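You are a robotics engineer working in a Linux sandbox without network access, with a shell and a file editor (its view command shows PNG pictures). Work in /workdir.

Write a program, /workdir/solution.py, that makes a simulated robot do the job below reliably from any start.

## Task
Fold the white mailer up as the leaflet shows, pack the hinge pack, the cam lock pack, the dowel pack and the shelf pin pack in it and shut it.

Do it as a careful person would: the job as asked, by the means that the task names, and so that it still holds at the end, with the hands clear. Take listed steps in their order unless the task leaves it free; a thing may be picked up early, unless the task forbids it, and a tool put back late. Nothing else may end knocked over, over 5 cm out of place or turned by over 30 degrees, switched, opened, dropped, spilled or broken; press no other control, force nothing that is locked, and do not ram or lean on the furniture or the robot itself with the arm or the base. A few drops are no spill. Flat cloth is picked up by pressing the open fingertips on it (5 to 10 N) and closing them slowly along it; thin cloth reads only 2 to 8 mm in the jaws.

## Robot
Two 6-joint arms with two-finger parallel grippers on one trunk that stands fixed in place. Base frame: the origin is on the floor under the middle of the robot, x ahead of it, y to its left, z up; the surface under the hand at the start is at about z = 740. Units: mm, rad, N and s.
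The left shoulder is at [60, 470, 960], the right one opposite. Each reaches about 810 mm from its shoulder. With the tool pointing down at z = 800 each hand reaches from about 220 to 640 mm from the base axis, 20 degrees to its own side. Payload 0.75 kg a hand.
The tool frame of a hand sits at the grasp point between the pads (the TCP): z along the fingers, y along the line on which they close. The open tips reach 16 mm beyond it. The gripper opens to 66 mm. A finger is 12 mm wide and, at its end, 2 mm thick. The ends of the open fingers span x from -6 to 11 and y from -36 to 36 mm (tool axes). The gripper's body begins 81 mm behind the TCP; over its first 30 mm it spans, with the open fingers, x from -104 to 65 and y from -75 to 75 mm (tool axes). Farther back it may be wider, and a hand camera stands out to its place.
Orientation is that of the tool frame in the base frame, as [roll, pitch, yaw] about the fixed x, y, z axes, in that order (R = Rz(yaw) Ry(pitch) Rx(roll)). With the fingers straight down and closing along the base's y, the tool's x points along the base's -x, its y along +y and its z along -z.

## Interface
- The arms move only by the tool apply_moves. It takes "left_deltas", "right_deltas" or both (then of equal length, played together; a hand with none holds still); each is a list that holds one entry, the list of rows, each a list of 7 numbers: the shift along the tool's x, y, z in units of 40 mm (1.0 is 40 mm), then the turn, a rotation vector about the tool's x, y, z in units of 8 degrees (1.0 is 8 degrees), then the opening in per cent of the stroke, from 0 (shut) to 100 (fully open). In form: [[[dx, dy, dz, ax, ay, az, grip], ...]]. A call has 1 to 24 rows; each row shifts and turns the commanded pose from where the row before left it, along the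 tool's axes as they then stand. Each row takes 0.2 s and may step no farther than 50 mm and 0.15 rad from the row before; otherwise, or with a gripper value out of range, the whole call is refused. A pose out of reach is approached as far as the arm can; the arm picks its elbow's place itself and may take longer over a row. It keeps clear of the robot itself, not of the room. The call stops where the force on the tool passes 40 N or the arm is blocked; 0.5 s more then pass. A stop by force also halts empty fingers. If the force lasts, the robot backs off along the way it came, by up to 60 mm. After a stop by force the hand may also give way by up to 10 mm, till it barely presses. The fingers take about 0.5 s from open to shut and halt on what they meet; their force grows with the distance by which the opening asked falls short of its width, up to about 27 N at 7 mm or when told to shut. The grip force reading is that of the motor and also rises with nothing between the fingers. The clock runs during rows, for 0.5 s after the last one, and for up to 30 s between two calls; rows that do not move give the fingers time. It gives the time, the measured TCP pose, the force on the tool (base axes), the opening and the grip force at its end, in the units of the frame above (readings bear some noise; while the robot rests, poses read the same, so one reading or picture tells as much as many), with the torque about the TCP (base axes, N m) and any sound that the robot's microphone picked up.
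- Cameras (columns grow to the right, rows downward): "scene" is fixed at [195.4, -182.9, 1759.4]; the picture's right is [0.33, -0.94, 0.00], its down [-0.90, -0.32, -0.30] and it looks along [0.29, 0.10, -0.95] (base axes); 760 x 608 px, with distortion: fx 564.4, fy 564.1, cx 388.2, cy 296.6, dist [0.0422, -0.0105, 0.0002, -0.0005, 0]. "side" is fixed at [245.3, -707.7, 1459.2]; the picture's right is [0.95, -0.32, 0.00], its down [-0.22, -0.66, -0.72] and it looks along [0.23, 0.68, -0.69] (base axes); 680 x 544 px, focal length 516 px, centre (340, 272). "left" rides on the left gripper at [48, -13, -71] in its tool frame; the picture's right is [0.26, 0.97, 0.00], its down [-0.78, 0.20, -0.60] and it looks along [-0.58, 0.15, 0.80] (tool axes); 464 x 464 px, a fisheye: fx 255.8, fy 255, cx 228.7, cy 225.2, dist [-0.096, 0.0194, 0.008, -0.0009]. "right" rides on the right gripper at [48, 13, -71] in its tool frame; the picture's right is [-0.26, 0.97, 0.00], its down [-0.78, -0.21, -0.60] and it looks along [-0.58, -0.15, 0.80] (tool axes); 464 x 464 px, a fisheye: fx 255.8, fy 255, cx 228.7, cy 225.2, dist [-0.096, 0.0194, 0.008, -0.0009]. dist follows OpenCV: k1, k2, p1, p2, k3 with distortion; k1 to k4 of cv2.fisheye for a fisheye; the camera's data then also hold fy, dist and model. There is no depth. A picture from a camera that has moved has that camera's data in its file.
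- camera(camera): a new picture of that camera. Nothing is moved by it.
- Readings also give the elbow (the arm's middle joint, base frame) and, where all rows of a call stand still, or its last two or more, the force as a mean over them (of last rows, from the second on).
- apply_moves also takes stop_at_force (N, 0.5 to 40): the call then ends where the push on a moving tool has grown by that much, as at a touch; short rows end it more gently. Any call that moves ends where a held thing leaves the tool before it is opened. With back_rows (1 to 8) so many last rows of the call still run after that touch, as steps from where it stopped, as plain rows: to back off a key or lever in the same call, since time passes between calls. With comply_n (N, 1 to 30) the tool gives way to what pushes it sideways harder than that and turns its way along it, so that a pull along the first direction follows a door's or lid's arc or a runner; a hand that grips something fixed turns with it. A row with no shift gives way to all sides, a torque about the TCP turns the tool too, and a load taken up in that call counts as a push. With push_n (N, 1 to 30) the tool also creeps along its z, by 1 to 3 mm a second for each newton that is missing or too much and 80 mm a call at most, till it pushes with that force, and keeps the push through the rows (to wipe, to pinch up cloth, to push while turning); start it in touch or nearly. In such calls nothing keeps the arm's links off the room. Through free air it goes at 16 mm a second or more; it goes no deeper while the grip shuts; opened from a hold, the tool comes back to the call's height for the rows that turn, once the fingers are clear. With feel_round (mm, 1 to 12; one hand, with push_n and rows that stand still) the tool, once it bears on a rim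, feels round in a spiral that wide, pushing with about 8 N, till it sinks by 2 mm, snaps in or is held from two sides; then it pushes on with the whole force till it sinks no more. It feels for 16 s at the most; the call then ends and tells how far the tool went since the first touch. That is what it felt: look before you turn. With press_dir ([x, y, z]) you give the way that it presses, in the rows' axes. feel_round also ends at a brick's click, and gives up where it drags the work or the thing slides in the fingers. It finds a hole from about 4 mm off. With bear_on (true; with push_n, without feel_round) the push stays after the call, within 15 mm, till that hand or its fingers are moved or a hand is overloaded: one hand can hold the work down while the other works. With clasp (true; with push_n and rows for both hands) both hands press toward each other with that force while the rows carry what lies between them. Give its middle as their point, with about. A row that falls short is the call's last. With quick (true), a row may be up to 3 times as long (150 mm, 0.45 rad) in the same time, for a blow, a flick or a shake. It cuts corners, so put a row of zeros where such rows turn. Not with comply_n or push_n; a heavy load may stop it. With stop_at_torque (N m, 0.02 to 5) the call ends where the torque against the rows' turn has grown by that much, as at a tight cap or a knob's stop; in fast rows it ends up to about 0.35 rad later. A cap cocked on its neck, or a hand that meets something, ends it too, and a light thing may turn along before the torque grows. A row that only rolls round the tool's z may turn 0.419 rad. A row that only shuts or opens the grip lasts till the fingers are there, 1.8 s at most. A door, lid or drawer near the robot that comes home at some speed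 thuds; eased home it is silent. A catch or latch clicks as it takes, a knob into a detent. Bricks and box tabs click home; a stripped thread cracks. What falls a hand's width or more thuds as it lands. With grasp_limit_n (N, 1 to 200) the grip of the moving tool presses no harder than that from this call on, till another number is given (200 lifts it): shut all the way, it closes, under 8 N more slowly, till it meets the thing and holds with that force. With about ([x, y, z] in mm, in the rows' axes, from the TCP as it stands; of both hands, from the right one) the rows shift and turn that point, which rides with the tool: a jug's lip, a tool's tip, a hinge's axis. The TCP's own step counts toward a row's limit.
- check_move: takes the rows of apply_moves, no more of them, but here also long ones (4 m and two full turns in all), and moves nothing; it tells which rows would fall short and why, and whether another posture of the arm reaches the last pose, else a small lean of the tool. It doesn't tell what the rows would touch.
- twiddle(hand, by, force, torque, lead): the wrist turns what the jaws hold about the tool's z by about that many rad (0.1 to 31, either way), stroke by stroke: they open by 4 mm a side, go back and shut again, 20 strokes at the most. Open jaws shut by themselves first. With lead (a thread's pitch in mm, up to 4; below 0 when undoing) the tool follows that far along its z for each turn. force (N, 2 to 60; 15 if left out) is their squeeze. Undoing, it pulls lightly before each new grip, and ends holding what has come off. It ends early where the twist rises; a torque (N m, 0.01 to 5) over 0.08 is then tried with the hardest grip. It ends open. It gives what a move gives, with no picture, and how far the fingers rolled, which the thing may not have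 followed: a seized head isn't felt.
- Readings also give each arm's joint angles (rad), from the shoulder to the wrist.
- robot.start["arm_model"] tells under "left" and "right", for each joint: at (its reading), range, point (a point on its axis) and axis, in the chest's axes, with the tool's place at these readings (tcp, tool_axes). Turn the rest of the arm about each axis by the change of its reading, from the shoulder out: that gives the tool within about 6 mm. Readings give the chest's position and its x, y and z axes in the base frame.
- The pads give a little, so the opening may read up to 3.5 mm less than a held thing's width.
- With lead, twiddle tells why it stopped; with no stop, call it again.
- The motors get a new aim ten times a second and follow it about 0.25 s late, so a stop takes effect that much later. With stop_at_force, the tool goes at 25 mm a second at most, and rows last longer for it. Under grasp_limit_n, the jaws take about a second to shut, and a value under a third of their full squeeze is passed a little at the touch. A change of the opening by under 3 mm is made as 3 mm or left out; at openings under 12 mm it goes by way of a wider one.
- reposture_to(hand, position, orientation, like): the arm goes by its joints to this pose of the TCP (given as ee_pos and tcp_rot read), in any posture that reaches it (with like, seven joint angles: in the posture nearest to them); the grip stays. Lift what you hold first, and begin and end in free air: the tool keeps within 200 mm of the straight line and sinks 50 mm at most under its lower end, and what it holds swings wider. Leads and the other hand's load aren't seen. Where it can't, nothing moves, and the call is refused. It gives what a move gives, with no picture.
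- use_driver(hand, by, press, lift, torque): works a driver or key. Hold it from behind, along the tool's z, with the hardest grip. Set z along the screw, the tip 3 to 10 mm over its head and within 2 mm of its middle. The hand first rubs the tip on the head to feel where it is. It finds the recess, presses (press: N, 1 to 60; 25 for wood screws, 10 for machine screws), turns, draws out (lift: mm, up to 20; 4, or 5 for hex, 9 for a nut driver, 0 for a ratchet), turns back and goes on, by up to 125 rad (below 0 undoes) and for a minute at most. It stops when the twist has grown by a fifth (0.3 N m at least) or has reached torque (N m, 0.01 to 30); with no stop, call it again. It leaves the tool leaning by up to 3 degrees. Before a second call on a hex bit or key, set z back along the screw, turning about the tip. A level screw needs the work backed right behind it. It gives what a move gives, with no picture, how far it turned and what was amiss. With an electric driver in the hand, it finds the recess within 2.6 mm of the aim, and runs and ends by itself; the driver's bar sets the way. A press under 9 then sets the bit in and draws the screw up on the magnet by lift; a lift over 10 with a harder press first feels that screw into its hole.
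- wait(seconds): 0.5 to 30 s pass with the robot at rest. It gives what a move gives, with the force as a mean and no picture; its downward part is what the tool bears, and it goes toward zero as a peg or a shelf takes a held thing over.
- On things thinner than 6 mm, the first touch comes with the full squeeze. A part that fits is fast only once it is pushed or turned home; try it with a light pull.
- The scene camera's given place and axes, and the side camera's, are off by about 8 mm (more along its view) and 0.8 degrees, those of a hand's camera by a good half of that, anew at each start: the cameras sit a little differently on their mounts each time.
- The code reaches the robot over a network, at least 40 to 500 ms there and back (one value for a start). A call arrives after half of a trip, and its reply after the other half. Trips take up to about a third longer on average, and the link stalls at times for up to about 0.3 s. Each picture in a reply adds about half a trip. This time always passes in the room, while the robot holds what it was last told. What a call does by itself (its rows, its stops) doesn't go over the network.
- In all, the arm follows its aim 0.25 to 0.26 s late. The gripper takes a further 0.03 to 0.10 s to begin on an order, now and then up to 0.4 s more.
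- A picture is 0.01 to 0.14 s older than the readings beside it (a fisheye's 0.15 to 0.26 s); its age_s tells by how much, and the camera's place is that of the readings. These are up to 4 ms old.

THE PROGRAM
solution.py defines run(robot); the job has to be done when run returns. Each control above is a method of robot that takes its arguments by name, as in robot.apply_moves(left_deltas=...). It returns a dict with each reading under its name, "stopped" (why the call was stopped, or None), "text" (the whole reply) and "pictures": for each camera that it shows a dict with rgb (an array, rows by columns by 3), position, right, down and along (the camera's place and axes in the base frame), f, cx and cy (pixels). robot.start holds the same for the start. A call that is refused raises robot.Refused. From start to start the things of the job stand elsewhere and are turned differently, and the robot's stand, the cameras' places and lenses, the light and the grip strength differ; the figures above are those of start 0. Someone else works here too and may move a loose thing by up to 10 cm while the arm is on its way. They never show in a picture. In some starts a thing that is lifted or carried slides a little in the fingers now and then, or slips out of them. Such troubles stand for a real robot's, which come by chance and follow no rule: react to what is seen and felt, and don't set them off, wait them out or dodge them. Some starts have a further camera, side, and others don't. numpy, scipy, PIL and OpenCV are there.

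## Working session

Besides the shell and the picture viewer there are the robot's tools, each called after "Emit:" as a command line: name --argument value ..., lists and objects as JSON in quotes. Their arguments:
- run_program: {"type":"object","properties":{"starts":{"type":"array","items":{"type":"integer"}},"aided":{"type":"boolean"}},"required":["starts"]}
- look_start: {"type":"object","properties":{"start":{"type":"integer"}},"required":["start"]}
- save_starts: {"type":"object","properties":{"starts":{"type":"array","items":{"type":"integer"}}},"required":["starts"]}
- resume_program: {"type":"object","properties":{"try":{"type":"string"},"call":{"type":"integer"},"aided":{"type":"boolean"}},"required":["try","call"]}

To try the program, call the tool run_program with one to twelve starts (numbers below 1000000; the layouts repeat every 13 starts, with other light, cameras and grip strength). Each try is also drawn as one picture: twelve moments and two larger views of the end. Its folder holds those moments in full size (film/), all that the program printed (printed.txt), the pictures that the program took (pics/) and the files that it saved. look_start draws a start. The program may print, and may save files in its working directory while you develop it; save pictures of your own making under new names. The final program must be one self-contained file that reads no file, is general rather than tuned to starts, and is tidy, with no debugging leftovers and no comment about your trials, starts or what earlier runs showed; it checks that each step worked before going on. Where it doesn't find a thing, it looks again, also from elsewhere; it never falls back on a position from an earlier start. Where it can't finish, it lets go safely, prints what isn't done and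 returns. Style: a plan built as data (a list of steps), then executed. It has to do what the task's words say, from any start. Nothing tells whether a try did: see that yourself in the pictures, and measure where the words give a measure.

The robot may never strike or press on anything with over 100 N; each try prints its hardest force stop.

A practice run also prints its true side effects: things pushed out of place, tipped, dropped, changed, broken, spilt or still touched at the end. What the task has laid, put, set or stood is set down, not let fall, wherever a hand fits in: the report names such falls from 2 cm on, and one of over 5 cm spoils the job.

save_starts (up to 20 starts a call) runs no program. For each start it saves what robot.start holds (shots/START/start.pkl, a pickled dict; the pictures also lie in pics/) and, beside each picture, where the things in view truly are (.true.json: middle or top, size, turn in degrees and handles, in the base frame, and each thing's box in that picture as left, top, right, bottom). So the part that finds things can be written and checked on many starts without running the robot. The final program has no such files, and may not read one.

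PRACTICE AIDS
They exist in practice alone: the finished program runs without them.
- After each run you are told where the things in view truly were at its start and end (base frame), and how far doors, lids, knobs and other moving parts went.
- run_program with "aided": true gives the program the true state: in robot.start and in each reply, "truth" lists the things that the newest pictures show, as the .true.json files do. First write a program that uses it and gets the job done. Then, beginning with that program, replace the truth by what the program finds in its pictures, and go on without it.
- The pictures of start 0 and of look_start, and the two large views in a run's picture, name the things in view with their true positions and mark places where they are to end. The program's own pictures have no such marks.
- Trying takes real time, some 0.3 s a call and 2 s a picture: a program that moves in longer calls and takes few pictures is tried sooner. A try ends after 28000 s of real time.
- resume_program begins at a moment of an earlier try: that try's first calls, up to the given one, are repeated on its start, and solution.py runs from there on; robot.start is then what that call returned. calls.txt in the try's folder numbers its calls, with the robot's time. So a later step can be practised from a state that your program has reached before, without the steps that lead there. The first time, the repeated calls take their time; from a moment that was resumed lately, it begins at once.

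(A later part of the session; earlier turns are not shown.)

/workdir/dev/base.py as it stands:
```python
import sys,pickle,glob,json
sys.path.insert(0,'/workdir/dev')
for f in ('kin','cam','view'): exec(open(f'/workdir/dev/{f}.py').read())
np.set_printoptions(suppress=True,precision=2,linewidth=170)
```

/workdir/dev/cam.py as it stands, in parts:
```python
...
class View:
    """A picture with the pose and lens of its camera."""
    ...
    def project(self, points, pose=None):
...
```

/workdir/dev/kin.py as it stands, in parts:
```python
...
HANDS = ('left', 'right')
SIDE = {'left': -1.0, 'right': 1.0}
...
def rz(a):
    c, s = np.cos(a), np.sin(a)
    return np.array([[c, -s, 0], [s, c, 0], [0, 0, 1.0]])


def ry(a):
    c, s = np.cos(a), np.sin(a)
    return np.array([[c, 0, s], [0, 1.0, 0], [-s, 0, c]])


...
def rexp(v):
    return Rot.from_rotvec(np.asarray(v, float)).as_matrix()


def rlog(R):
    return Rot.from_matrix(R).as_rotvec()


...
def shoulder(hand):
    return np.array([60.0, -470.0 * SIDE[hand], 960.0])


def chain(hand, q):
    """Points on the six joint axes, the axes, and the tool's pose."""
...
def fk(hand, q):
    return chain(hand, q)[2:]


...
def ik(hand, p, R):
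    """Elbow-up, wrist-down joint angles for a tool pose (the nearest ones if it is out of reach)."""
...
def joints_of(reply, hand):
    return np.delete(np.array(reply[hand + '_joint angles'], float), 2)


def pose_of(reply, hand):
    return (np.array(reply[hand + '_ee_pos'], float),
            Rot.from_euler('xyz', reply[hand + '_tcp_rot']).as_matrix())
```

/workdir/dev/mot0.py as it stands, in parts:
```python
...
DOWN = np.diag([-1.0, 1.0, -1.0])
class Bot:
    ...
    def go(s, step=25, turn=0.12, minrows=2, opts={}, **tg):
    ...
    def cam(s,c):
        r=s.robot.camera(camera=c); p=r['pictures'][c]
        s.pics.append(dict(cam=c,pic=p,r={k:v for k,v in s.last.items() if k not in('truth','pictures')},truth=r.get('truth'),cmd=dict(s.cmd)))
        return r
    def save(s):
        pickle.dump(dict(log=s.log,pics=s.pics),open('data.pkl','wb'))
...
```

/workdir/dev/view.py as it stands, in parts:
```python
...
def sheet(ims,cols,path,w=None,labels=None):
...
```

```bash
cd /workdir; cat > tmp/t2.py <<'E'
exec(open('dev/base.py').read()); exec(open('dev/fit0.py').read())
def grav(h,q):
    pts,ax,p,R=chain(h,q); S,E,W=pts[0],pts[2],pts[3]
    ms=[((S+E)/2,1.2,1),((E+W)/2,1.0,2),(W+R[:,2]*80,1.0,5)]
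    return np.array([sum(np.dot(ax[j],np.cross(c-pts[j],[0,0,-9.81*m]))/1000 for c,m,l in ms if j<=l) for j in range(6)])
for run in '49':
  d=pickle.load(open(f'tmp/cal{run}.pkl','rb'))
  for h in HANDS:
    PP=[p for p in d['pics'] if p['cam']==h and p['n']>120]
    Q=np.array([joints_of(p['r'],h) for p in PP]); G=np.array([grav(h,q) for q in Q]); QC=np.array([ik(h,*p['cmd'][h]) for p in PP])
    v=View(PP[0]['pic']); tp,tR=pose_of(PP[0]['r'],h); mp,mR=tR.T@(v.p-tp),tR.T@v.R
    def res(x,mode):
        out=[]
        for p,q,g,qc in zip(PP,Q,G,QC):
            qq=q+x[:6]*.01; k=18
            if 'g' in mode: qq=qq+x[k:k+6]*(q-Q.mean(0))*.01; k+=6
            if 's' in mode: qq=qq+x[k:k+6]*(g-G.mean(0))*.01; k+=6
            if 'b' in mode: qq=qq+x[k:k+6]*np.tanh((qc-q)/.002)*.01; k+=6
            if 'q' in mode: qq=qq+x[k:k+6]*(q-Q.mean(0))**2*.01; k+=6
            t,R=fk(h,qq); cp=t+R@(mp+x[6:9]); cR=R@rexp(x[9:12]*.01)@mR
            Rb=rexp(x[15:18]*.01); cp=Rb@(cp-shoulder(h))+shoulder(h)+x[12:15]; cR=Rb@cR
            tip=np.array([0,-20,90.])
            out+=[*(cp+cR@tip-p['pose'][0]-p['pose'][1]@tip),*(rlog(cR@p['pose'][1].T)*200)]
        pr=np.r_[x[:6]/5,x[6:9]/4,x[9:12]/1,x[12:15]/3,x[15:18]/.5,x[18:]/3]*.5
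        return np.r_[out,pr]
    for mode in('','g','s','b','gs','gsb','gsq'):
        r=least_squares(res,np.zeros(18+6*len(mode)),args=(mode,)); e=r.fun[:6*len(PP)].reshape(-1,6)
        print(run,h,'%4s'%mode,'rms',e.std(0),'off',r.x[:6].round(1),'mnt',r.x[6:12].round(1),'base',r.x[12:18].round(1))
        if mode in('gsb','gsq'): print('         ',r.x[18:].reshape(-1,6).round(1).tolist())
E
time python3 tmp/t2.py
```

```text
4 left      rms [0.4  0.45 0.42 0.3  0.3  0.22] off [-0.1 -0.1  0.2 -0.2 -1.8  4. ] mnt [-7.3  1.6  5.2 -0.6  0.2 -0.1] base [-4.1 -1.2 -0.3 -0.1 -0.   0. ]
4 left    g rms [0.38 0.44 0.37 0.31 0.32 0.18] off [-0.1 -0.2  0.4 -0.2 -1.9  4.1] mnt [-7.   1.6  4.2 -0.6  0.2 -0.2] base [-3.9 -1.5 -1.4 -0.2 -0.   0. ]
4 left    s rms [0.39 0.45 0.4  0.3  0.3  0.22] off [-0.1 -0.2  0.4 -0.2 -1.8  4.1] mnt [-7.2  1.5  5.1 -0.6  0.2 -0.1] base [-3.8 -1.4 -0.7 -0.2 -0.   0. ]
4 left    b rms [0.4  0.44 0.39 0.31 0.29 0.22] off [-0.1 -0.2  0.2 -0.2 -1.7  4.1] mnt [-7.2  1.6  5.2 -0.6  0.2 -0.1] base [-4.  -1.2 -0.5 -0.1  0.   0. ]
4 left   gs rms [0.37 0.45 0.37 0.31 0.31 0.18] off [-0.1 -0.2  0.3 -0.2 -1.8  4.1] mnt [-7.   1.6  4.1 -0.6  0.2 -0.2] base [-3.9 -1.4 -1.6 -0.1  0.   0. ]
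4 left  gsb rms [0.38 0.43 0.35 0.32 0.29 0.2 ] off [-0.1 -0.3  0.3 -0.2 -1.8  4.1] mnt [-7.   1.6  4.2 -0.6  0.2 -0.2] base [-3.8 -1.4 -1.6 -0.1  0.   0. ]
          [[-0.3, -0.3, -0.2, -0.1, -0.3, -0.1], [0.0, 0.0, 0.2, -0.1, -0.4, -0.0], [0.0, 0.0, 0.0, 0.0, 0.0, -0.0]]
4 left  gsq rms [0.35 0.44 0.38 0.31 0.31 0.18] off [-0.1 -0.2  0.3 -0.2 -1.9  4.1] mnt [-7.   1.5  4.1 -0.6  0.2 -0.1] base [-3.8 -1.2 -1.3 -0.1  0.1  0. ]
          [[-0.4, -0.1, -0.2, -0.4, -0.3, -0.1], [0.0, -0.0, 0.2, -0.6, -0.6, 0.0], [0.4, -0.2, 0.1, 0.1, 0.1, 0.0]]
4 right      rms [0.36 0.39 0.39 0.4  0.24 0.2 ] off [-0.5  0.8  0.2  1.8  1.9  0.5] mnt [-2.7  1.8 -1.5 -1.  -0.5 -0.1] base [ 3.6 -0.6 -1.2  0.1 -1.  -0. ]
4 right    g rms [0.32 0.4  0.36 0.41 0.25 0.18] off [-0.5  0.7  0.2  1.8  1.8  0.5] mnt [-2.6  1.9 -2.5 -1.  -0.5 -0.1] base [ 3.6 -0.7 -1.5 -0.2 -0.8 -0. ]
4 right    s rms [0.37 0.39 0.37 0.39 0.25 0.19] off [-0.5  0.8  0.1  1.8  1.9  0.5] mnt [-2.8  1.8 -1.7 -1.  -0.5 -0.1] base [ 3.5 -0.9 -1.  -0.1 -0.8 -0. ]
4 right    b rms [0.36 0.37 0.38 0.4  0.24 0.2 ] off [-0.5  0.8  0.2  1.9  1.9  0.5] mnt [-2.7  1.8 -1.4 -1.  -0.5 -0.1] base [ 3.6 -0.6 -1.1  0.1 -1.  -0. ]
4 right   gs rms [0.3  0.41 0.33 0.4  0.24 0.18] off [-0.5  0.7  0.2  1.8  1.7  0.5] mnt [-2.5  1.8 -2.8 -1.  -0.5 -0.1] base [ 3.6 -0.7 -1.5 -0.2 -0.8 -0. ]
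4 right  gsb rms [0.3  0.37 0.34 0.4  0.24 0.18] off [-0.5  0.7  0.3  1.9  1.7  0.5] mnt [-2.5  1.9 -2.8 -1.  -0.5 -0.1] base [ 3.7 -0.6 -1.5 -0.2 -0.8 -0. ]
          [[-0.3, 0.6, -0.6, 0.8, -0.6, 0.0], [-0.0, -0.3, 0.2, 0.7, -1.1, 0.0], [0.0, 0.0, 0.0, -0.0, -0.0, -0.0]]
4 right  gsq rms [0.28 0.4  0.33 0.39 0.25 0.17] off [-0.5  0.7  0.3  1.8  1.6  0.5] mnt [-2.5  1.8 -2.9 -0.9 -0.5 -0.1] base [ 3.5 -0.6 -1.4 -0.2 -0.8 -0. ]
          [[-0.3, 1.1, -0.4, 0.9, -0.5, -0.0], [0.0, -0.3, 0.4, 0.8, -1.2, -0.0], [-0.2, 0.1, -0.2, 0.6, 0.5, -0.1]]
9 left      rms [0.44 0.33 0.42 0.45 0.28 0.39] off [-2.4  0.7 -1.   7.2 -3.1  9.1] mnt [-4.3  1.4  9.8  0.1  0.7 -0.4] base [-11.2   4.   -0.8  -0.1  -0.5   0. ]
9 left    g rms [0.4  0.34 0.3  0.44 0.31 0.25] off [-2.4  0.6 -0.8  7.2 -3.1  9.1] mnt [-4.2  1.5  9.5  0.1  0.7 -0.4] base [-11.1   3.7  -1.2  -0.1  -0.5   0. ]
9 left    s rms [0.41 0.33 0.39 0.45 0.28 0.36] off [-2.4  0.9 -1.1  7.2 -3.1  9.1] mnt [-4.4  1.5  9.8  0.1  0.7 -0.4] base [-11.6   4.4  -0.   -0.   -0.4   0. ]
9 left    b rms [0.42 0.34 0.42 0.45 0.26 0.39] off [-2.4  0.8 -0.9  6.9 -3.1  9.1] mnt [-4.3  1.5 10.   0.1  0.7 -0.4] base [-11.2   4.   -0.5  -0.1  -0.5   0. ]
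9 left   gs rms [0.4  0.35 0.28 0.43 0.29 0.24] off [-2.4  0.4 -0.7  7.2 -3.   9.1] mnt [-4.2  1.5  9.4  0.1  0.7 -0.4] base [-11.    3.6  -1.7  -0.   -0.4   0. ]
9 left  gsb rms [0.38 0.35 0.27 0.42 0.28 0.24] off [-2.4  0.3 -0.7  6.7 -3.   9.1] mnt [-4.2  1.5  9.6  0.1  0.7 -0.4] base [-11.    3.5  -1.6  -0.   -0.4   0. ]
          [[0.1, -0.9, -0.7, -0.2, -0.6, -0.2], [-0.0, 0.1, -0.2, -0.6, -0.5, -0.0], [0.0, 0.0, 0.0, 0.5, 0.1, -0.0]]
9 left  gsq rms [0.39 0.35 0.28 0.43 0.3  0.23] off [-2.4  0.4 -0.7  7.2 -3.1  9.1] mnt [-4.2  1.5  9.3  0.1  0.7 -0.4] base [-11.    3.6  -1.5   0.   -0.4   0. ]
          [[0.1, 0.2, -0.6, -0.3, -0.7, -0.2], [-0.0, -0.1, 0.2, -0.6, -1.1, -0.0], [0.0, -0.8, 0.2, -0.1, 0.2, 0.0]]
9 right      rms [0.29 0.28 0.37 0.28 0.3  0.24] off [-0.7 -0.3 -0.4  2.3  1.  -4.9] mnt [ 0.9  4.3  2.3 -0.5 -0.4 -0.3] base [ 0.3 -0.  -1.4  0.1  0.6 -0. ]
9 right    g rms [0.26 0.28 0.32 0.29 0.27 0.22] off [-0.7  0.3 -0.4  2.3  0.7 -5. ] mnt [ 1.1  4.4  2.1 -0.5 -0.4 -0.3] base [ 0.3 -0.1 -0.6  0.5  0.3 -0. ]
9 right    s rms [0.28 0.28 0.32 0.28 0.27 0.24] off [-0.7  0.1 -0.3  2.3  0.8 -5. ] mnt [ 0.9  4.3  2.7 -0.5 -0.4 -0.3] base [ 0.3  0.  -0.7  0.5  0.3 -0. ]
9 right    b rms [0.25 0.28 0.33 0.27 0.3  0.25] off [-0.7 -0.1 -0.5  2.3  1.  -5. ] mnt [ 0.9  4.3  2.4 -0.5 -0.4 -0.3] base [ 0.2 -0.1 -1.2  0.3  0.5 -0. ]
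9 right   gs rms [0.25 0.28 0.31 0.28 0.27 0.23] off [-0.7  0.2 -0.4  2.3  0.7 -5. ] mnt [ 1.1  4.4  1.9 -0.5 -0.4 -0.3] base [ 0.3 -0.1 -0.8  0.4  0.4 -0. ]
9 right  gsb rms [0.22 0.27 0.29 0.26 0.28 0.23] off [-0.7  0.2 -0.4  2.3  0.8 -5. ] mnt [ 1.1  4.3  1.9 -0.5 -0.4 -0.3] base [ 0.3  0.  -0.9  0.4  0.4 -0. ]
          [[-0.3, -0.4, -0.4, -0.4, -0.4, -0.0], [-0.0, -0.0, -0.0, -0.2, -0.9, -0.0], [0.0, -0.0, -0.0, 0.0, 0.0, 0.0]]
9 right  gsq rms [0.26 0.27 0.31 0.29 0.28 0.18] off [-0.7  0.2 -0.4  2.3  0.7 -4.9] mnt [ 1.1  4.3  1.9 -0.5 -0.4 -0.3] base [ 0.3 -0.2 -0.5  0.4  0.4 -0. ]
          [[-0.3, -0.6, -0.2, -0.4, -0.4, -0.0], [0.0, 0.0, 0.1, -0.1, -1.0, -0.0], [-0.1, 0.5, 0.0, 0.1, -0.1, -0.1]]
real	0m16.732s
user	0m16.721s
sys	0m0.078s
```

```bash
cd /workdir; cat > tmp/t3.py <<'E'
exec(open('dev/base.py').read())
import matplotlib
E
python3 tmp/t3.py; cat > tmp/t3.py <<'E'
exec(open('dev/base.py').read())
for run in '49':
  d=pickle.load(open(f'tmp/cal{run}.pkl','rb')); L=d['log']
  for h in HANDS:
    A=[]
    for i in range(1,len(L)-1):
        if h in L[i]['moved'] and np.linalg.norm(L[i]['cmd'][h][0]-L[i-1]['cmd'][h][0])>1:
            qc=ik(h,*L[i]['cmd'][h]); p0,R0=L[i-1]['cmd'][h]; p1,R1=L[i]['cmd'][h]
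            qb=ik(h,p1+(p0-p1)*.1,R1@rexp(rlog(R1.T@R0)*.1))
            A.append((qc-qb,joints_of(L[i]['r'],h)-qc,joints_of(L[i+1]['r'],h)-qc))
    A=np.array(A)*1000
    print(run,h)
    for j in range(6):
        s=np.sign(A[:,0,j]); m=np.abs(A[:,0,j])>6
        print('  j',j,'up',np.sort(A[m&(s>0),1,j]).round().astype(int),'dn',np.sort(A[m&(s<0),1,j]).round().astype(int),'creep',np.mean(np.abs(A[:,1,j])-np.abs(A[:,2,j])).round(1))
E
python3 tmp/t3.py
```

```text
4 left
  j 0 up [-7 -2 -1  1  1  2  5] dn [-1 -1 -1  0  1  4  4  4  6  7  7] creep 0.3
  j 1 up [-14 -14  -9  -9  -7  -7  -6  -5  -3  -2  -2   2] dn [ 0  9 14 16 22] creep 1.6
  j 2 up [-14 -13  -9  -8  -6  -6  -5  -4  -3] dn [-4 -3  1  4 10 14 14 15 16 17 18 19 24] creep 2.4
  j 3 up [-19 -17 -16 -15 -14 -14 -13 -12 -11 -11 -10 -10  -8  -6  -4] dn [-8 -5 -5 -5 -2 -1] creep 1.0
  j 4 up [-17 -12 -10  -9  -8  -7  -7  -6  -2  -1  -1   7   7] dn [ 1  2  2  4  5  5  6  6 11] creep 1.8
  j 5 up [-15 -12 -10  -8  -6  -5  -5  -5  -4  -1   4] dn [ 0  5  5  6  7  8 11 12 13 13 14 15] creep 2.2
4 right
  j 0 up [-5 -4 -4 -3 -2 -1 -1  0  1  2  3] dn [-2  1  1  1  2  2  2  3  4] creep 0.0
  j 1 up [-16 -12 -12 -10  -8  -8  -7  -7  -5  -4  -4  -4   0   0] dn [12 17 19 24 24 26 28] creep 1.6
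  j 2 up [-19 -16 -13 -13  -6] dn [ 1  3  4  5  6  7  7  8 10 11 11 17 17 27] creep 2.2
  j 3 up [-8 -8 -6 -3 -3 -2  0  1  3] dn [ 1  1  2  3  5  5  8  9 11] creep 1.4
  j 4 up [-12 -12  -3  -3  -3  -2  -1   0   1   3   3   4   5   5   9] dn [ 2  5  9 16] creep 1.0
  j 5 up [-16 -16 -15 -14 -13 -10 -10  -9  -8] dn [ 1  1  2  3  3  4  4  6  6  9 11] creep 1.5
9 left
  j 0 up [-8 -4 -3 -2 -2  0  2] dn [-1  0  0  3  3  3  4  4  5  6  9] creep 0.0
  j 1 up [-15 -12  -9  -8  -6  -5  -5  -4  -4  -1   3   6   7] dn [ 2 11 11 13 24] creep 1.2
  j 2 up [-10  -9  -9  -9  -7  -7  -4  -2  -1   1] dn [-16 -13   5   7   9  11  13  15  18  18  25  31] creep 2.1
  j 3 up [-22 -18 -17 -16 -16 -15 -13 -13 -13 -12 -12  -9  -9  -8] dn [-30  -9  -9  -9  -7  -6  -5  12] creep 1.6
  j 4 up [-14 -12 -10  -9  -8  -8  -4  -3  -2  -1   0   1  14] dn [-1  1  4  4  5  5  6  7 12] creep 1.2
  j 5 up [-10  -6  -4  -4  -3  -3  -2  -1   1   4] dn [ 3  5  6  8  8 10 13 13 16 18 22] creep 1.9
9 right
  j 0 up [-7 -4 -2 -1 -1 -1  0  1  1  1  2] dn [0 0 0 0 2 3 3 4] creep 0.0
  j 1 up [-14 -13 -12 -12 -11 -10  -8  -7  -7  -6  -5  -4  -3  -1   7] dn [14 15 19 20 21 25] creep 1.5
  j 2 up [-11 -11 -10  -4] dn [-6 -5  0  4  4  4  6  8  9 11 13 13 14 15 17] creep 1.5
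  j 3 up [-11 -10  -5  -2  -2  -1   0   1   2] dn [-1  2  2  3  3  3  3  3  6] creep 0.8
  j 4 up [-10  -6  -6  -5  -3  -3  -3  -2  -2  -1   2   3   5   6   7   9] dn [2 5 5 8] creep -0.1
  j 5 up [-17 -15 -13 -13 -11  -9  -9  -8  -7  -4] dn [ 0  1  2  6  6  6  6  9 10 12] creep 1.8Traceback (most recent call last):
  File "/workdir/tmp/t3.py", line 2, in <module>
    import matplotlib
ModuleNotFoundError: No module named 'matplotlib'
```

```bash
cd /workdir/dev; cat > exp2.py <<'E'
def run(robot):
    b=Bot(robot)
    P={h:(np.array([320,-130*SIDE[h],840.]),rz(SIDE[h]*0.9)@ry(-0.4)@DOWN) for h in HANDS}
    b.go(step=40,**P)
    q0={h:ik(h,*P[h]) for h in HANDS}
    def at(a,n=1): b.go(minrows=n,step=45,turn=.14,**{h:fk(h,q0[h]+a*np.array([1,1,-1,1,1,1])) for h in HANDS})
    for a in list(np.arange(0,50,4))+list(np.arange(48,-50,-4))+list(np.arange(-48,1,4)): at(a/1000)
    for n in (2,4,8,16):
        for a in (60,0,-60,0): at(a/1000,n)
    at(0.06,8); 
    for k in range(6): at(0.06,10)
    # look at the other hand
    L=(np.array([330,20,900.]),rz(-1.0)@ry(-np.pi/2+0.5)@DOWN)
    for roll in (0,0.8,1.57):
      for g in (0,100):
        Rr=rz(1.0)@ry(-0.2)@DOWN@rz(roll)
        b.go(step=40,left=(np.array([330,50,930.]),rz(-1.2)@ry(-0.75)@DOWN,100),right=(np.array([350,-70,860.]),Rr,g)); b.go(right=b.cmd['right']); b.cam('left'); b.cam('side')
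    b.save()
E
cat kin.py mot0.py exp2.py > ../solution.py
```

```text
(no output)
```

Emit:
run_program --starts '[4]'

```text
start 4: the program ran to its end; ended at 137 s after 99 calls; force stops 0; side effects: none; picture: runs/004_start4/film.png
truly, at the start (base frame, mm): white mailer middle [330.0, 42.0, 741.0], turned -86.0 degrees; hinge pack middle [310.0, 368.0, 751.0], turned -146.0 degrees; white mailer inside top [334.0, 42.0, 743.0], turned -86.0 degrees; cam lock pack middle [442.0, 282.0, 749.0], turned 2.0 degrees; dowel pack middle [369.0, -250.0, 749.0], turned 126.0 degrees; shelf pin pack middle [506.0, -282.0, 748.0], turned -17.0 degrees; white mailer right front ear middle [254.0, -83.0, 741.0], turned to -0.0 degrees (shut 90.0, open 0.0); white mailer right outer wall middle [339.0, -86.0, 741.0], turned to -0.0 degrees (shut 90.0, open 0.0); white mailer right wall top middle [341.0, -118.0, 741.0], turned to 0.0 degrees (shut 90.0, open 0.0); white mailer right inner wall middle [343.0, -151.0, 741.0], turned to 0.0 degrees (shut 90.0, open 0.0); white mailer front wall middle [245.0, 36.0, 741.0], turned to 0.0 degrees (shut 90.0, open 0.0); white mailer right back ear middle [423.0, -72.0, 741.0], turned to 0.0 degrees (shut 90.0, open 0.0); white mailer back wall middle [416.0, 48.0, 741.0], turned to -0.0 degrees (shut 90.0, open 0.0); white mailer left back ear middle [406.0, 168.0, 741.0], turned to 0.0 degrees (shut 90.0, open 0.0); white mailer left lid wing middle [494.0, 162.0, 741.0], turned to 0.0 degrees (shut 90.0, open 0.0); white mailer left inner wall middle [317.0, 235.0, 741.0], turned to 0.0 degrees (shut 90.0, open 0.0)
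truly, at the end (base frame, mm): white mailer middle [330.0, 42.0, 741.0], turned -86.0 degrees; hinge pack middle [310.0, 368.0, 751.0], turned -146.0 degrees; white mailer inside top [334.0, 42.0, 743.0], turned -86.0 degrees; cam lock pack middle [442.0, 282.0, 749.0], turned 2.0 degrees; dowel pack middle [369.0, -250.0, 749.0], turned 126.0 degrees; shelf pin pack middle [506.0, -282.0, 748.0], turned -17.0 degrees; white mailer right outer wall middle [339.0, -86.0, 741.0], turned to -0.0 degrees (shut 90.0, open 0.0); white mailer right wall top middle [341.0, -118.0, 741.0], turned to 0.0 degrees (shut 90.0, open 0.0); white mailer right back ear middle [423.0, -72.0, 741.0], turned to 0.0 degrees (shut 90.0, open 0.0); white mailer right inner wall middle [343.0, -151.0, 741.0], turned to 0.0 degrees (shut 90.0, open 0.0); white mailer right front ear middle [254.0, -83.0, 741.0], turned to -0.0 degrees (shut 90.0, open 0.0); white mailer back wall middle [416.0, 48.0, 741.0], turned to -0.0 degrees (shut 90.0, open 0.0); white mailer front wall middle [245.0, 36.0, 741.0], turned to 0.0 degrees (shut 90.0, open 0.0); white mailer right lid wing middle [509.0, -55.0, 741.0], turned to 0.0 degrees (shut 90.0, open 0.0); white mailer left outer wall middle [321.0, 170.0, 741.0], turned to -0.0 degrees (shut 90.0, open 0.0); white mailer lid middle [500.0, 54.0, 741.0], turned to -0.0 degrees (shut 90.0, open 0.0)
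truly, parts that move: white mailer right front ear turns from 90 (shut) to 0 (open) degrees: -0 at the start, -0 to -0 on the way, -0 at the end; white mailer right outer wall turns from 90 (shut) to 0 (open) degrees: -0 at the start, -0 to -0 on the way, -0 at the end; white mailer right wall top turns from 90 (shut) to 0 (open) degrees: 0 at the start, 0 to 0 on the way, 0 at the end; white mailer right inner wall turns from 90 (shut) to 0 (open) degrees: 0 at the start, 0 to 0 on the way, 0 at the end; white mailer front wall turns from 90 (shut) to 0 (open) degrees: 0 at the start, 0 to 0 on the way, 0 at the end; white mailer right back ear turns from 90 (shut) to 0 (open) degrees: 0 at the start, 0 to 0 on the way, 0 at the end; white mailer back wall turns from 90 (shut) to 0 (open) degrees: -0 at the start, -0 to -0 on the way, -0 at the end; white mailer left back ear turns from 90 (shut) to 0 (open) degrees: 0 at the start, 0 to 0 on the way, 0 at the end
```

```bash
cd /workdir; cat > tmp/t3.py <<'E'
exec(open('dev/base.py').read())
d=pickle.load(open('runs/004_start4/data.pkl','rb')); L=d['log']
sg=np.array([1,1,-1,1,1,1])
for i,l in enumerate(L[:74]):
    s=''
    for h in HANDS:
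        q0=ik(h,*L[0]['cmd'][h]); qc=ik(h,*l['cmd'][h]); q=joints_of(l['r'],h)
        s+=' | '+' '.join('%4.0f'%v for v in (q-qc)*sg*1000)
    if i<14 or i>50 or i%2: print(i,'%4.0f'%((qc-q0)[0]*1000),s, l['r']['right_ft_force'])
sheet([p['pic']['rgb'] for p in d['pics'] if p['cam']=='left'],3,'tmp/a.png',w=600)
E
python3 tmp/t3.py
```

```text
0    0  |   -2   -7    5  -22    2   27 |    3    8    9    5    4   -1 [2.4, 5.4, -1.0]
1   -0  |   -2   -6    3  -23   -5   27 |    3    8    5   10    0   -6 [1.4, 4.1, -2.6]
2    4  |   -6   -4   -2  -17   -7   11 |   -1    4    1    9   -2  -10 [0.7, 1.5, -1.6]
3    8  |   -5   -5   -5  -19   -6   12 |   -5   -0   -3    5   -4  -14 [0.4, 0.1, -0.2]
4   12  |   -4   -7   -9  -28   -7   17 |   -5   -4   -7   10    0  -16 [-0.8, -2.7, 0.8]
5   16  |   -8   -6   -7  -24   -4   15 |   -3   -8   -9    1   -4   -6 [-1.0, -3.0, 1.0]
6   20  |   -7   -6   -8  -21   -2   11 |   -5  -10   -8    7   -1  -10 [-1.7, -3.7, 1.2]
7   24  |   -5   -7   -8  -21   -1   14 |   -7  -12  -10   14   -1  -13 [-3.3, -3.7, -0.1]
8   28  |   -6   -9  -11  -23   -5   10 |   -6  -14  -12    8   -5  -17 [-3.4, -4.9, 1.4]
9   32  |   -6   -8   -9  -20   -4    6 |   -8  -12   -9   13   -4  -21 [-1.9, -4.2, 1.4]
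10   36  |   -3   -5   -7  -24   -1   17 |   -7  -12   -8   16   -3  -25 [-1.9, -2.8, 1.0]
11   40  |   -4   -7   -7  -23    2   18 |   -4  -11   -5    5    4  -16 [-1.6, -3.9, 0.7]
12   44  |   -4   -8   -9  -27   -2   16 |   -4  -10   -4    1    3   -8 [-1.4, -3.9, 1.5]
13   48  |   -8   -8   -8  -24    1   12 |   -5  -10   -6    4    1   -9 [-2.0, -2.7, 1.1]
15   44  |   -3   -3   -2  -19    5   14 |   -1   -4   -1   15    7  -12 [-1.1, -2.7, 0.7]
17   36  |    0    5    6  -17    1    7 |    4    2    6   10    6   -9 [0.4, 1.8, -1.3]
19   28  |    5   12    5  -22    0   17 |    5   10   12    6    7  -10 [1.5, 3.4, -1.4]
21   20  |    4   14    6  -19   -2   21 |    0   13    9   19    6  -19 [2.2, 4.3, -2.4]
23   12  |    5   15    5  -23   -3   24 |    3   14   11   13    6   -9 [1.3, 3.8, -3.1]
25    4  |    1   13    5  -17   -2   14 |    4   15   10   11    5   -5 [2.0, 4.0, -2.0]
27   -4  |    4   14    7  -19    1   10 |    5   12    9    7    4   -2 [2.2, 4.0, -2.1]
29  -12  |    5   15   10  -17    7   15 |    5   12    8    6    3   -5 [2.3, 3.1, -3.0]
31  -20  |    0   14    8  -12   -1    7 |    6   11    4    4   -2   -4 [2.6, 4.0, -1.6]
33  -28  |    0   12    5  -11    0   -1 |    1   14    9   22    6  -18 [2.1, 3.6, -3.2]
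35  -36  |    6   13    8  -31    3   28 |    2   15   10   21    3  -19 [1.5, 3.0, -2.2]
37  -44  |    3   12    5  -20   -1   20 |    3   14    9   21    1  -18 [2.6, 3.8, -1.6]
39  -48  |    4   14    8  -16    3   19 |    4   11    2   18   -4  -21 [2.9, 2.6, -2.1]
41  -40  |   -4    6   -2  -34   -9   22 |   -4    1   -6    3   -3   -8 [0.2, -2.1, -1.1]
43  -32  |   -5   -2   -8  -33   -4   22 |   -7   -7   -8   19   -1  -21 [-1.9, -2.6, 0.5]
45  -24  |   -1   -8  -11  -36   -7   30 |   -6  -11   -8   16    0  -20 [-2.4, -2.7, 1.2]
47  -16  |   -5   -7  -10  -27   -5   20 |   -4  -12  -12   14   -6  -18 [-2.1, -3.2, 2.0]
49   -8  |   -5   -6  -10  -28   -6   19 |   -5   -8   -6   11   -1   -9 [-3.0, -4.0, 0.1]
51   -0  |   -4   -6   -9  -30   -5   17 |   -4   -9   -9   10   -5  -15 [-1.7, -3.7, 0.0]
52   60  |   -3   -6  -11  -35   -9   18 |   -1   -8  -10   -1   -2   -8 [-2.6, -4.1, 0.5]
53   -0  |    0   17    9  -22    0   20 |    5   15    9   12    2   -3 [1.9, 4.4, -1.8]
54  -60  |    2   16   11  -16    6   19 |    2   12    7   17    6  -14 [3.0, 4.0, -2.2]
55   -0  |   -4   -7   -9  -29   -2   13 |   -6   -9   -9   19   -2  -20 [-2.6, -3.3, 0.2]
56   60  |   -3   -6  -10  -28   -2   21 |   -3  -10   -6    0    3   -7 [-2.4, -3.3, 0.7]
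57   -0  |    1   14    3  -11   -3   11 |    5   14    7   12    0   -4 [2.3, 3.9, -1.7]
58  -60  |    2   14   11  -19    8   17 |    2   12   11   23   10  -19 [2.2, 4.4, -2.9]
59   -0  |   -4   -9  -11  -30   -5   15 |   -4   -9   -7   -1    0   -4 [-2.3, -3.6, 0.4]
60   60  |   -3   -3   -6  -26   -2   21 |   -3  -10  -10    4   -6  -12 [-1.9, -3.8, 0.0]
61   -0  |    1   17   10  -16    5   18 |    3   14    7   22   -3  -17 [2.1, 4.6, -2.0]
62  -60  |    4   14    6  -24   -1   21 |    5   12    7   12    3   -7 [3.3, 4.5, -2.2]
63   -0  |   -2   -6  -12  -30   -9   27 |   -2   -7   -7   -1   -2    3 [-3.2, -3.0, 0.7]
64   60  |   -6   -6  -10  -19   -4    5 |   -5  -10  -11    2   -6   -5 [-2.1, -4.2, 0.6]
65   -0  |    1   17    9  -15    4   10 |    5   12    7    3    4   -1 [2.6, 4.3, -1.8]
66  -60  |    7   12    7  -33    3   29 |    5   12    7   14    4  -18 [2.7, 3.2, -2.0]
67   -0  |   -6   -9  -12  -25   -7    8 |   -4  -11   -9   13   -2  -13 [-2.6, -2.9, 1.3]
68   60  |   -1   -6   -8  -36   -4   26 |   -1  -12  -11   -3   -7   -3 [-0.8, -4.4, 0.6]
69   60  |   -1   -5   -6  -35   -2   26 |   -1  -10   -8    2   -4   -3 [-1.7, -4.8, 0.6]
70   60  |   -1   -5   -4  -35   -2   26 |   -1   -8   -6    2   -4   -3 [-1.5, -2.4, 1.0]
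71   60  |   -1   -5   -3  -35   -2   26 |   -1   -8   -6    4   -4   -3 [-2.3, -2.5, 1.2]
72   60  |   -1   -5   -3  -35   -2   26 |   -1   -8   -4    4   -4   -3 [-1.5, -2.4, 1.8]
73   60  |    1   -3   -3  -35   -2   26 |   -1   -8   -4    4   -2   -3 [-1.0, -0.7, 0.1]
```

View /workdir/tmp/a.png

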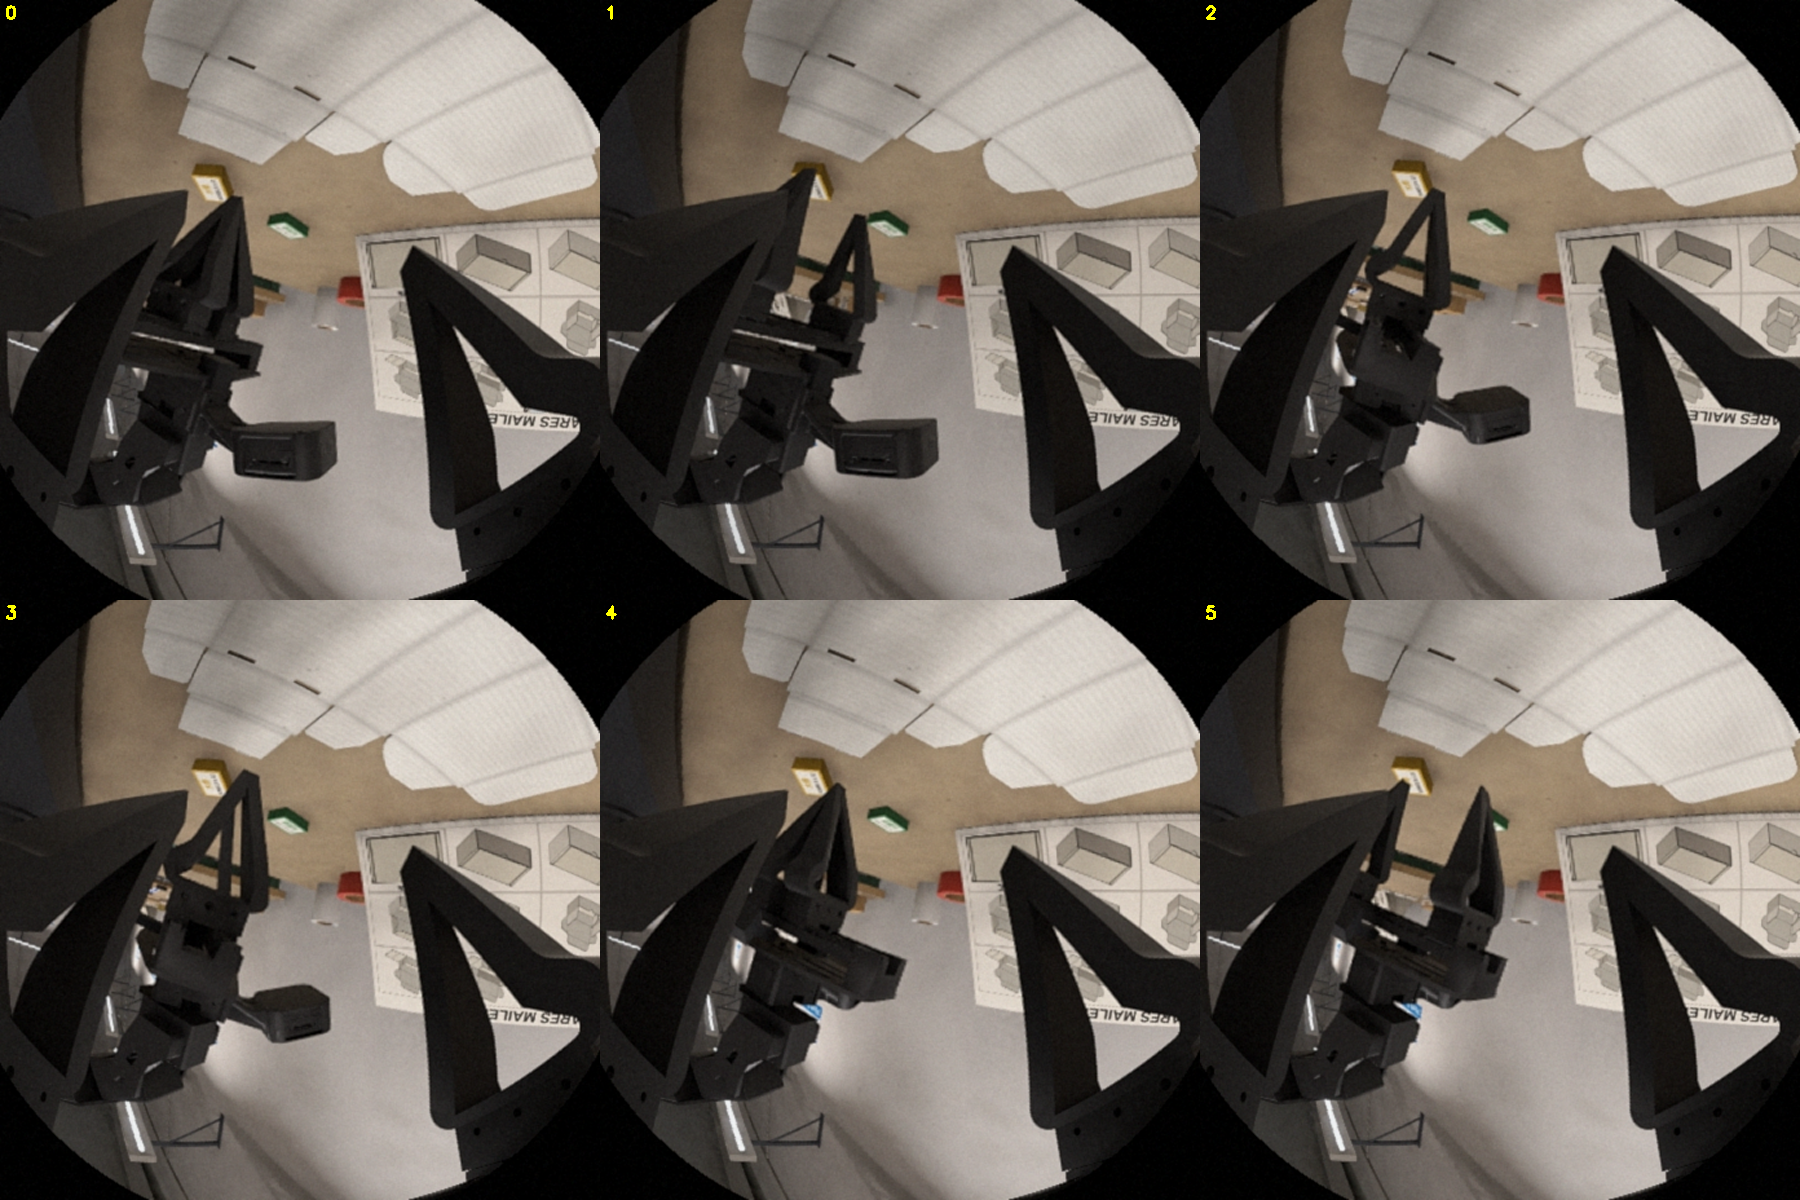

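```bash
cd /workdir; pip list 2>/dev/null | head -30; which gcc g++ cc; cat > tmp/t3.py <<'E'
exec(open('dev/base.py').read())
d=pickle.load(open('tmp/cal4.pkl','rb'))
ims=[]
for k in (2,3,4,26,27,28):
    p=d['pics'][k]; v=View(p['pic']); h=p['cam']; tp,tR=pose_of(p['r'],h); o=p['r'][h+'_opening']
    im=(255*(v.rgb/255.)**0.5).astype('u1'); im=cv2.resize(im[120:260,100:380],None,fx=3,fy=3,interpolation=cv2.INTER_CUBIC)
    for s in(1,-1):
        u=(v.project(tp+tR@[0,s*o/2,16])-[100,120]+.5)*3; cv2.circle(im,tuple(u.astype(int)),3,(255,0,0),-1)
    ims.append(im); print(o)
sheet([ims[i] for i in(0,3,1,4,2,5)],2,'tmp/a.png')
E
python3 tmp/t3.py
```

```text
65.9
0.0
32.9
65.9
0.0
32.9which: no gcc in (/usr/local/sbin:/usr/local/bin:/usr/sbin:/usr/bin:/sbin:/bin)
which: no g++ in (/usr/local/sbin:/usr/local/bin:/usr/sbin:/usr/bin:/sbin:/bin)
which: no cc in (/usr/local/sbin:/usr/local/bin:/usr/sbin:/usr/bin:/sbin:/bin)
```

View /workdir/tmp/a.png

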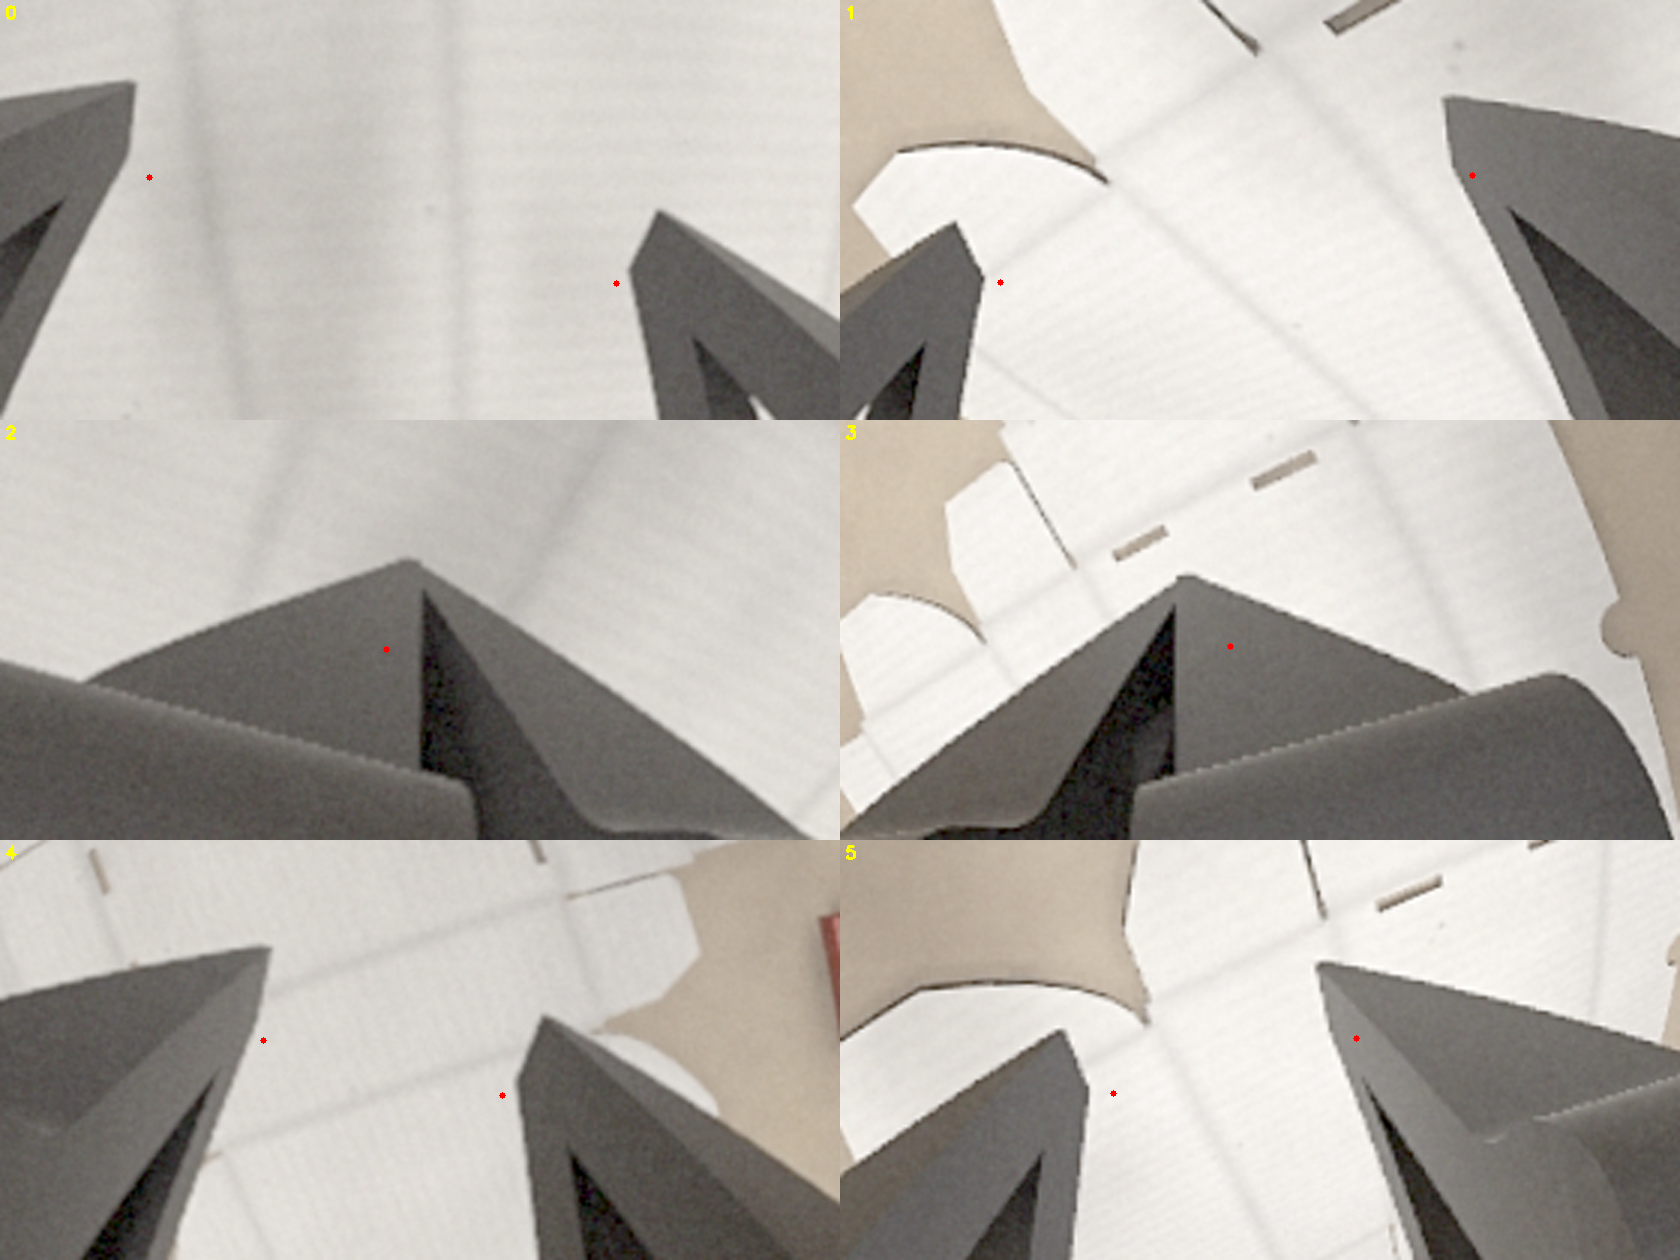

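```bash
cd /workdir; cat > tmp/t3.py <<'E'
exec(open('dev/base.py').read()); from scipy.optimize import least_squares
d=pickle.load(open('tmp/cal4.pkl','rb'))
pk={'left':(2,{'A':[(-1,65.9,135,82),(1,65.9,659,210),(-1,32.9,271,107),(1,32.9,544,176)],'B':[(-1,65.9,128,158),(1,65.9,630,270),(-1,32.9,256,180),(1,32.9,517,242)]}),
 'right':(26,{'A':[(1,65.9,1444-840,97),(-1,65.9,956-840,222),(1,32.9,1316-840,122),(-1,32.9,1063-840,189)],'B':[(1,65.9,1452-840,170),(-1,65.9,984-840,280),(1,32.9,1332-840,195),(-1,32.9,1088-840,252)]})}
for h,(k,D) in pk.items():
    p=d['pics'][k]; v=View(p['pic']); tp,tR=pose_of(p['r'],h); print(h,tR.T@(v.p-tp), tR.T@v.R)
    for n,L in D.items():
        L=np.array(L,float); uv=L[:,2:]/3-.5+[100,120]
        f=lambda x:(v.project(tp+np.array([[x[0],x[1]+s*(o/2+x[3]),x[2]] for s,o in L[:,:2]])@tR.T)-uv).ravel()
        r=least_squares(f,[0,0,16,0]); print(h,n,r.x,r.fun)
ims=[]
for i in range(0,12):
    s=pickle.load(open(f'shots/{i}/start.pkl','rb'))
    for h in HANDS:
        v=View(s['pictures'][h]); tp,tR=pose_of(s,h)
        im=(255*(v.rgb/255.)**0.5).astype('u1'); im=cv2.resize(im[130:240,120:350],None,fx=2,fy=2,interpolation=cv2.INTER_CUBIC)
        for sg in(1,-1):
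          for x in (11,1):
            u=(v.project(tp+tR@[x,sg*33.5,16])-[120,130]+.5)*2; cv2.circle(im,tuple(u.astype(int)),2,(255,0,0),-1)
        ims.append(im)
sheet(ims,4,'tmp/a.png')
E
python3 tmp/t3.py
```

```text
left [ 48.45 -13.69 -71.08] [[ 0.26 -0.78 -0.58]
 [ 0.97  0.21  0.15]
 [-0.   -0.6   0.8 ]]
left A [15.21 -2.02 10.56  0.17] [ 0.16  0.15  0.24 -0.04 -0.23  0.26 -0.09 -0.37]
left B [ 5.06 -1.83 11.18  0.27] [ 0.09 -0.72 -0.16  0.4  -0.04  0.42  0.07 -0.09]
right [ 47.86  12.82 -70.24] [[-0.26 -0.78 -0.58]
 [ 0.97 -0.21 -0.15]
 [ 0.   -0.6   0.8 ]]
right A [11.1  -2.4  16.78  0.21] [ 0.13  0.72 -0.3  -0.98  0.16  0.78 -0.17 -0.61]
right B [ 0.33 -2.73 17.7   0.43] [ 0.16  0.28  0.01 -0.44 -0.07  0.14 -0.11 -0.03]
```

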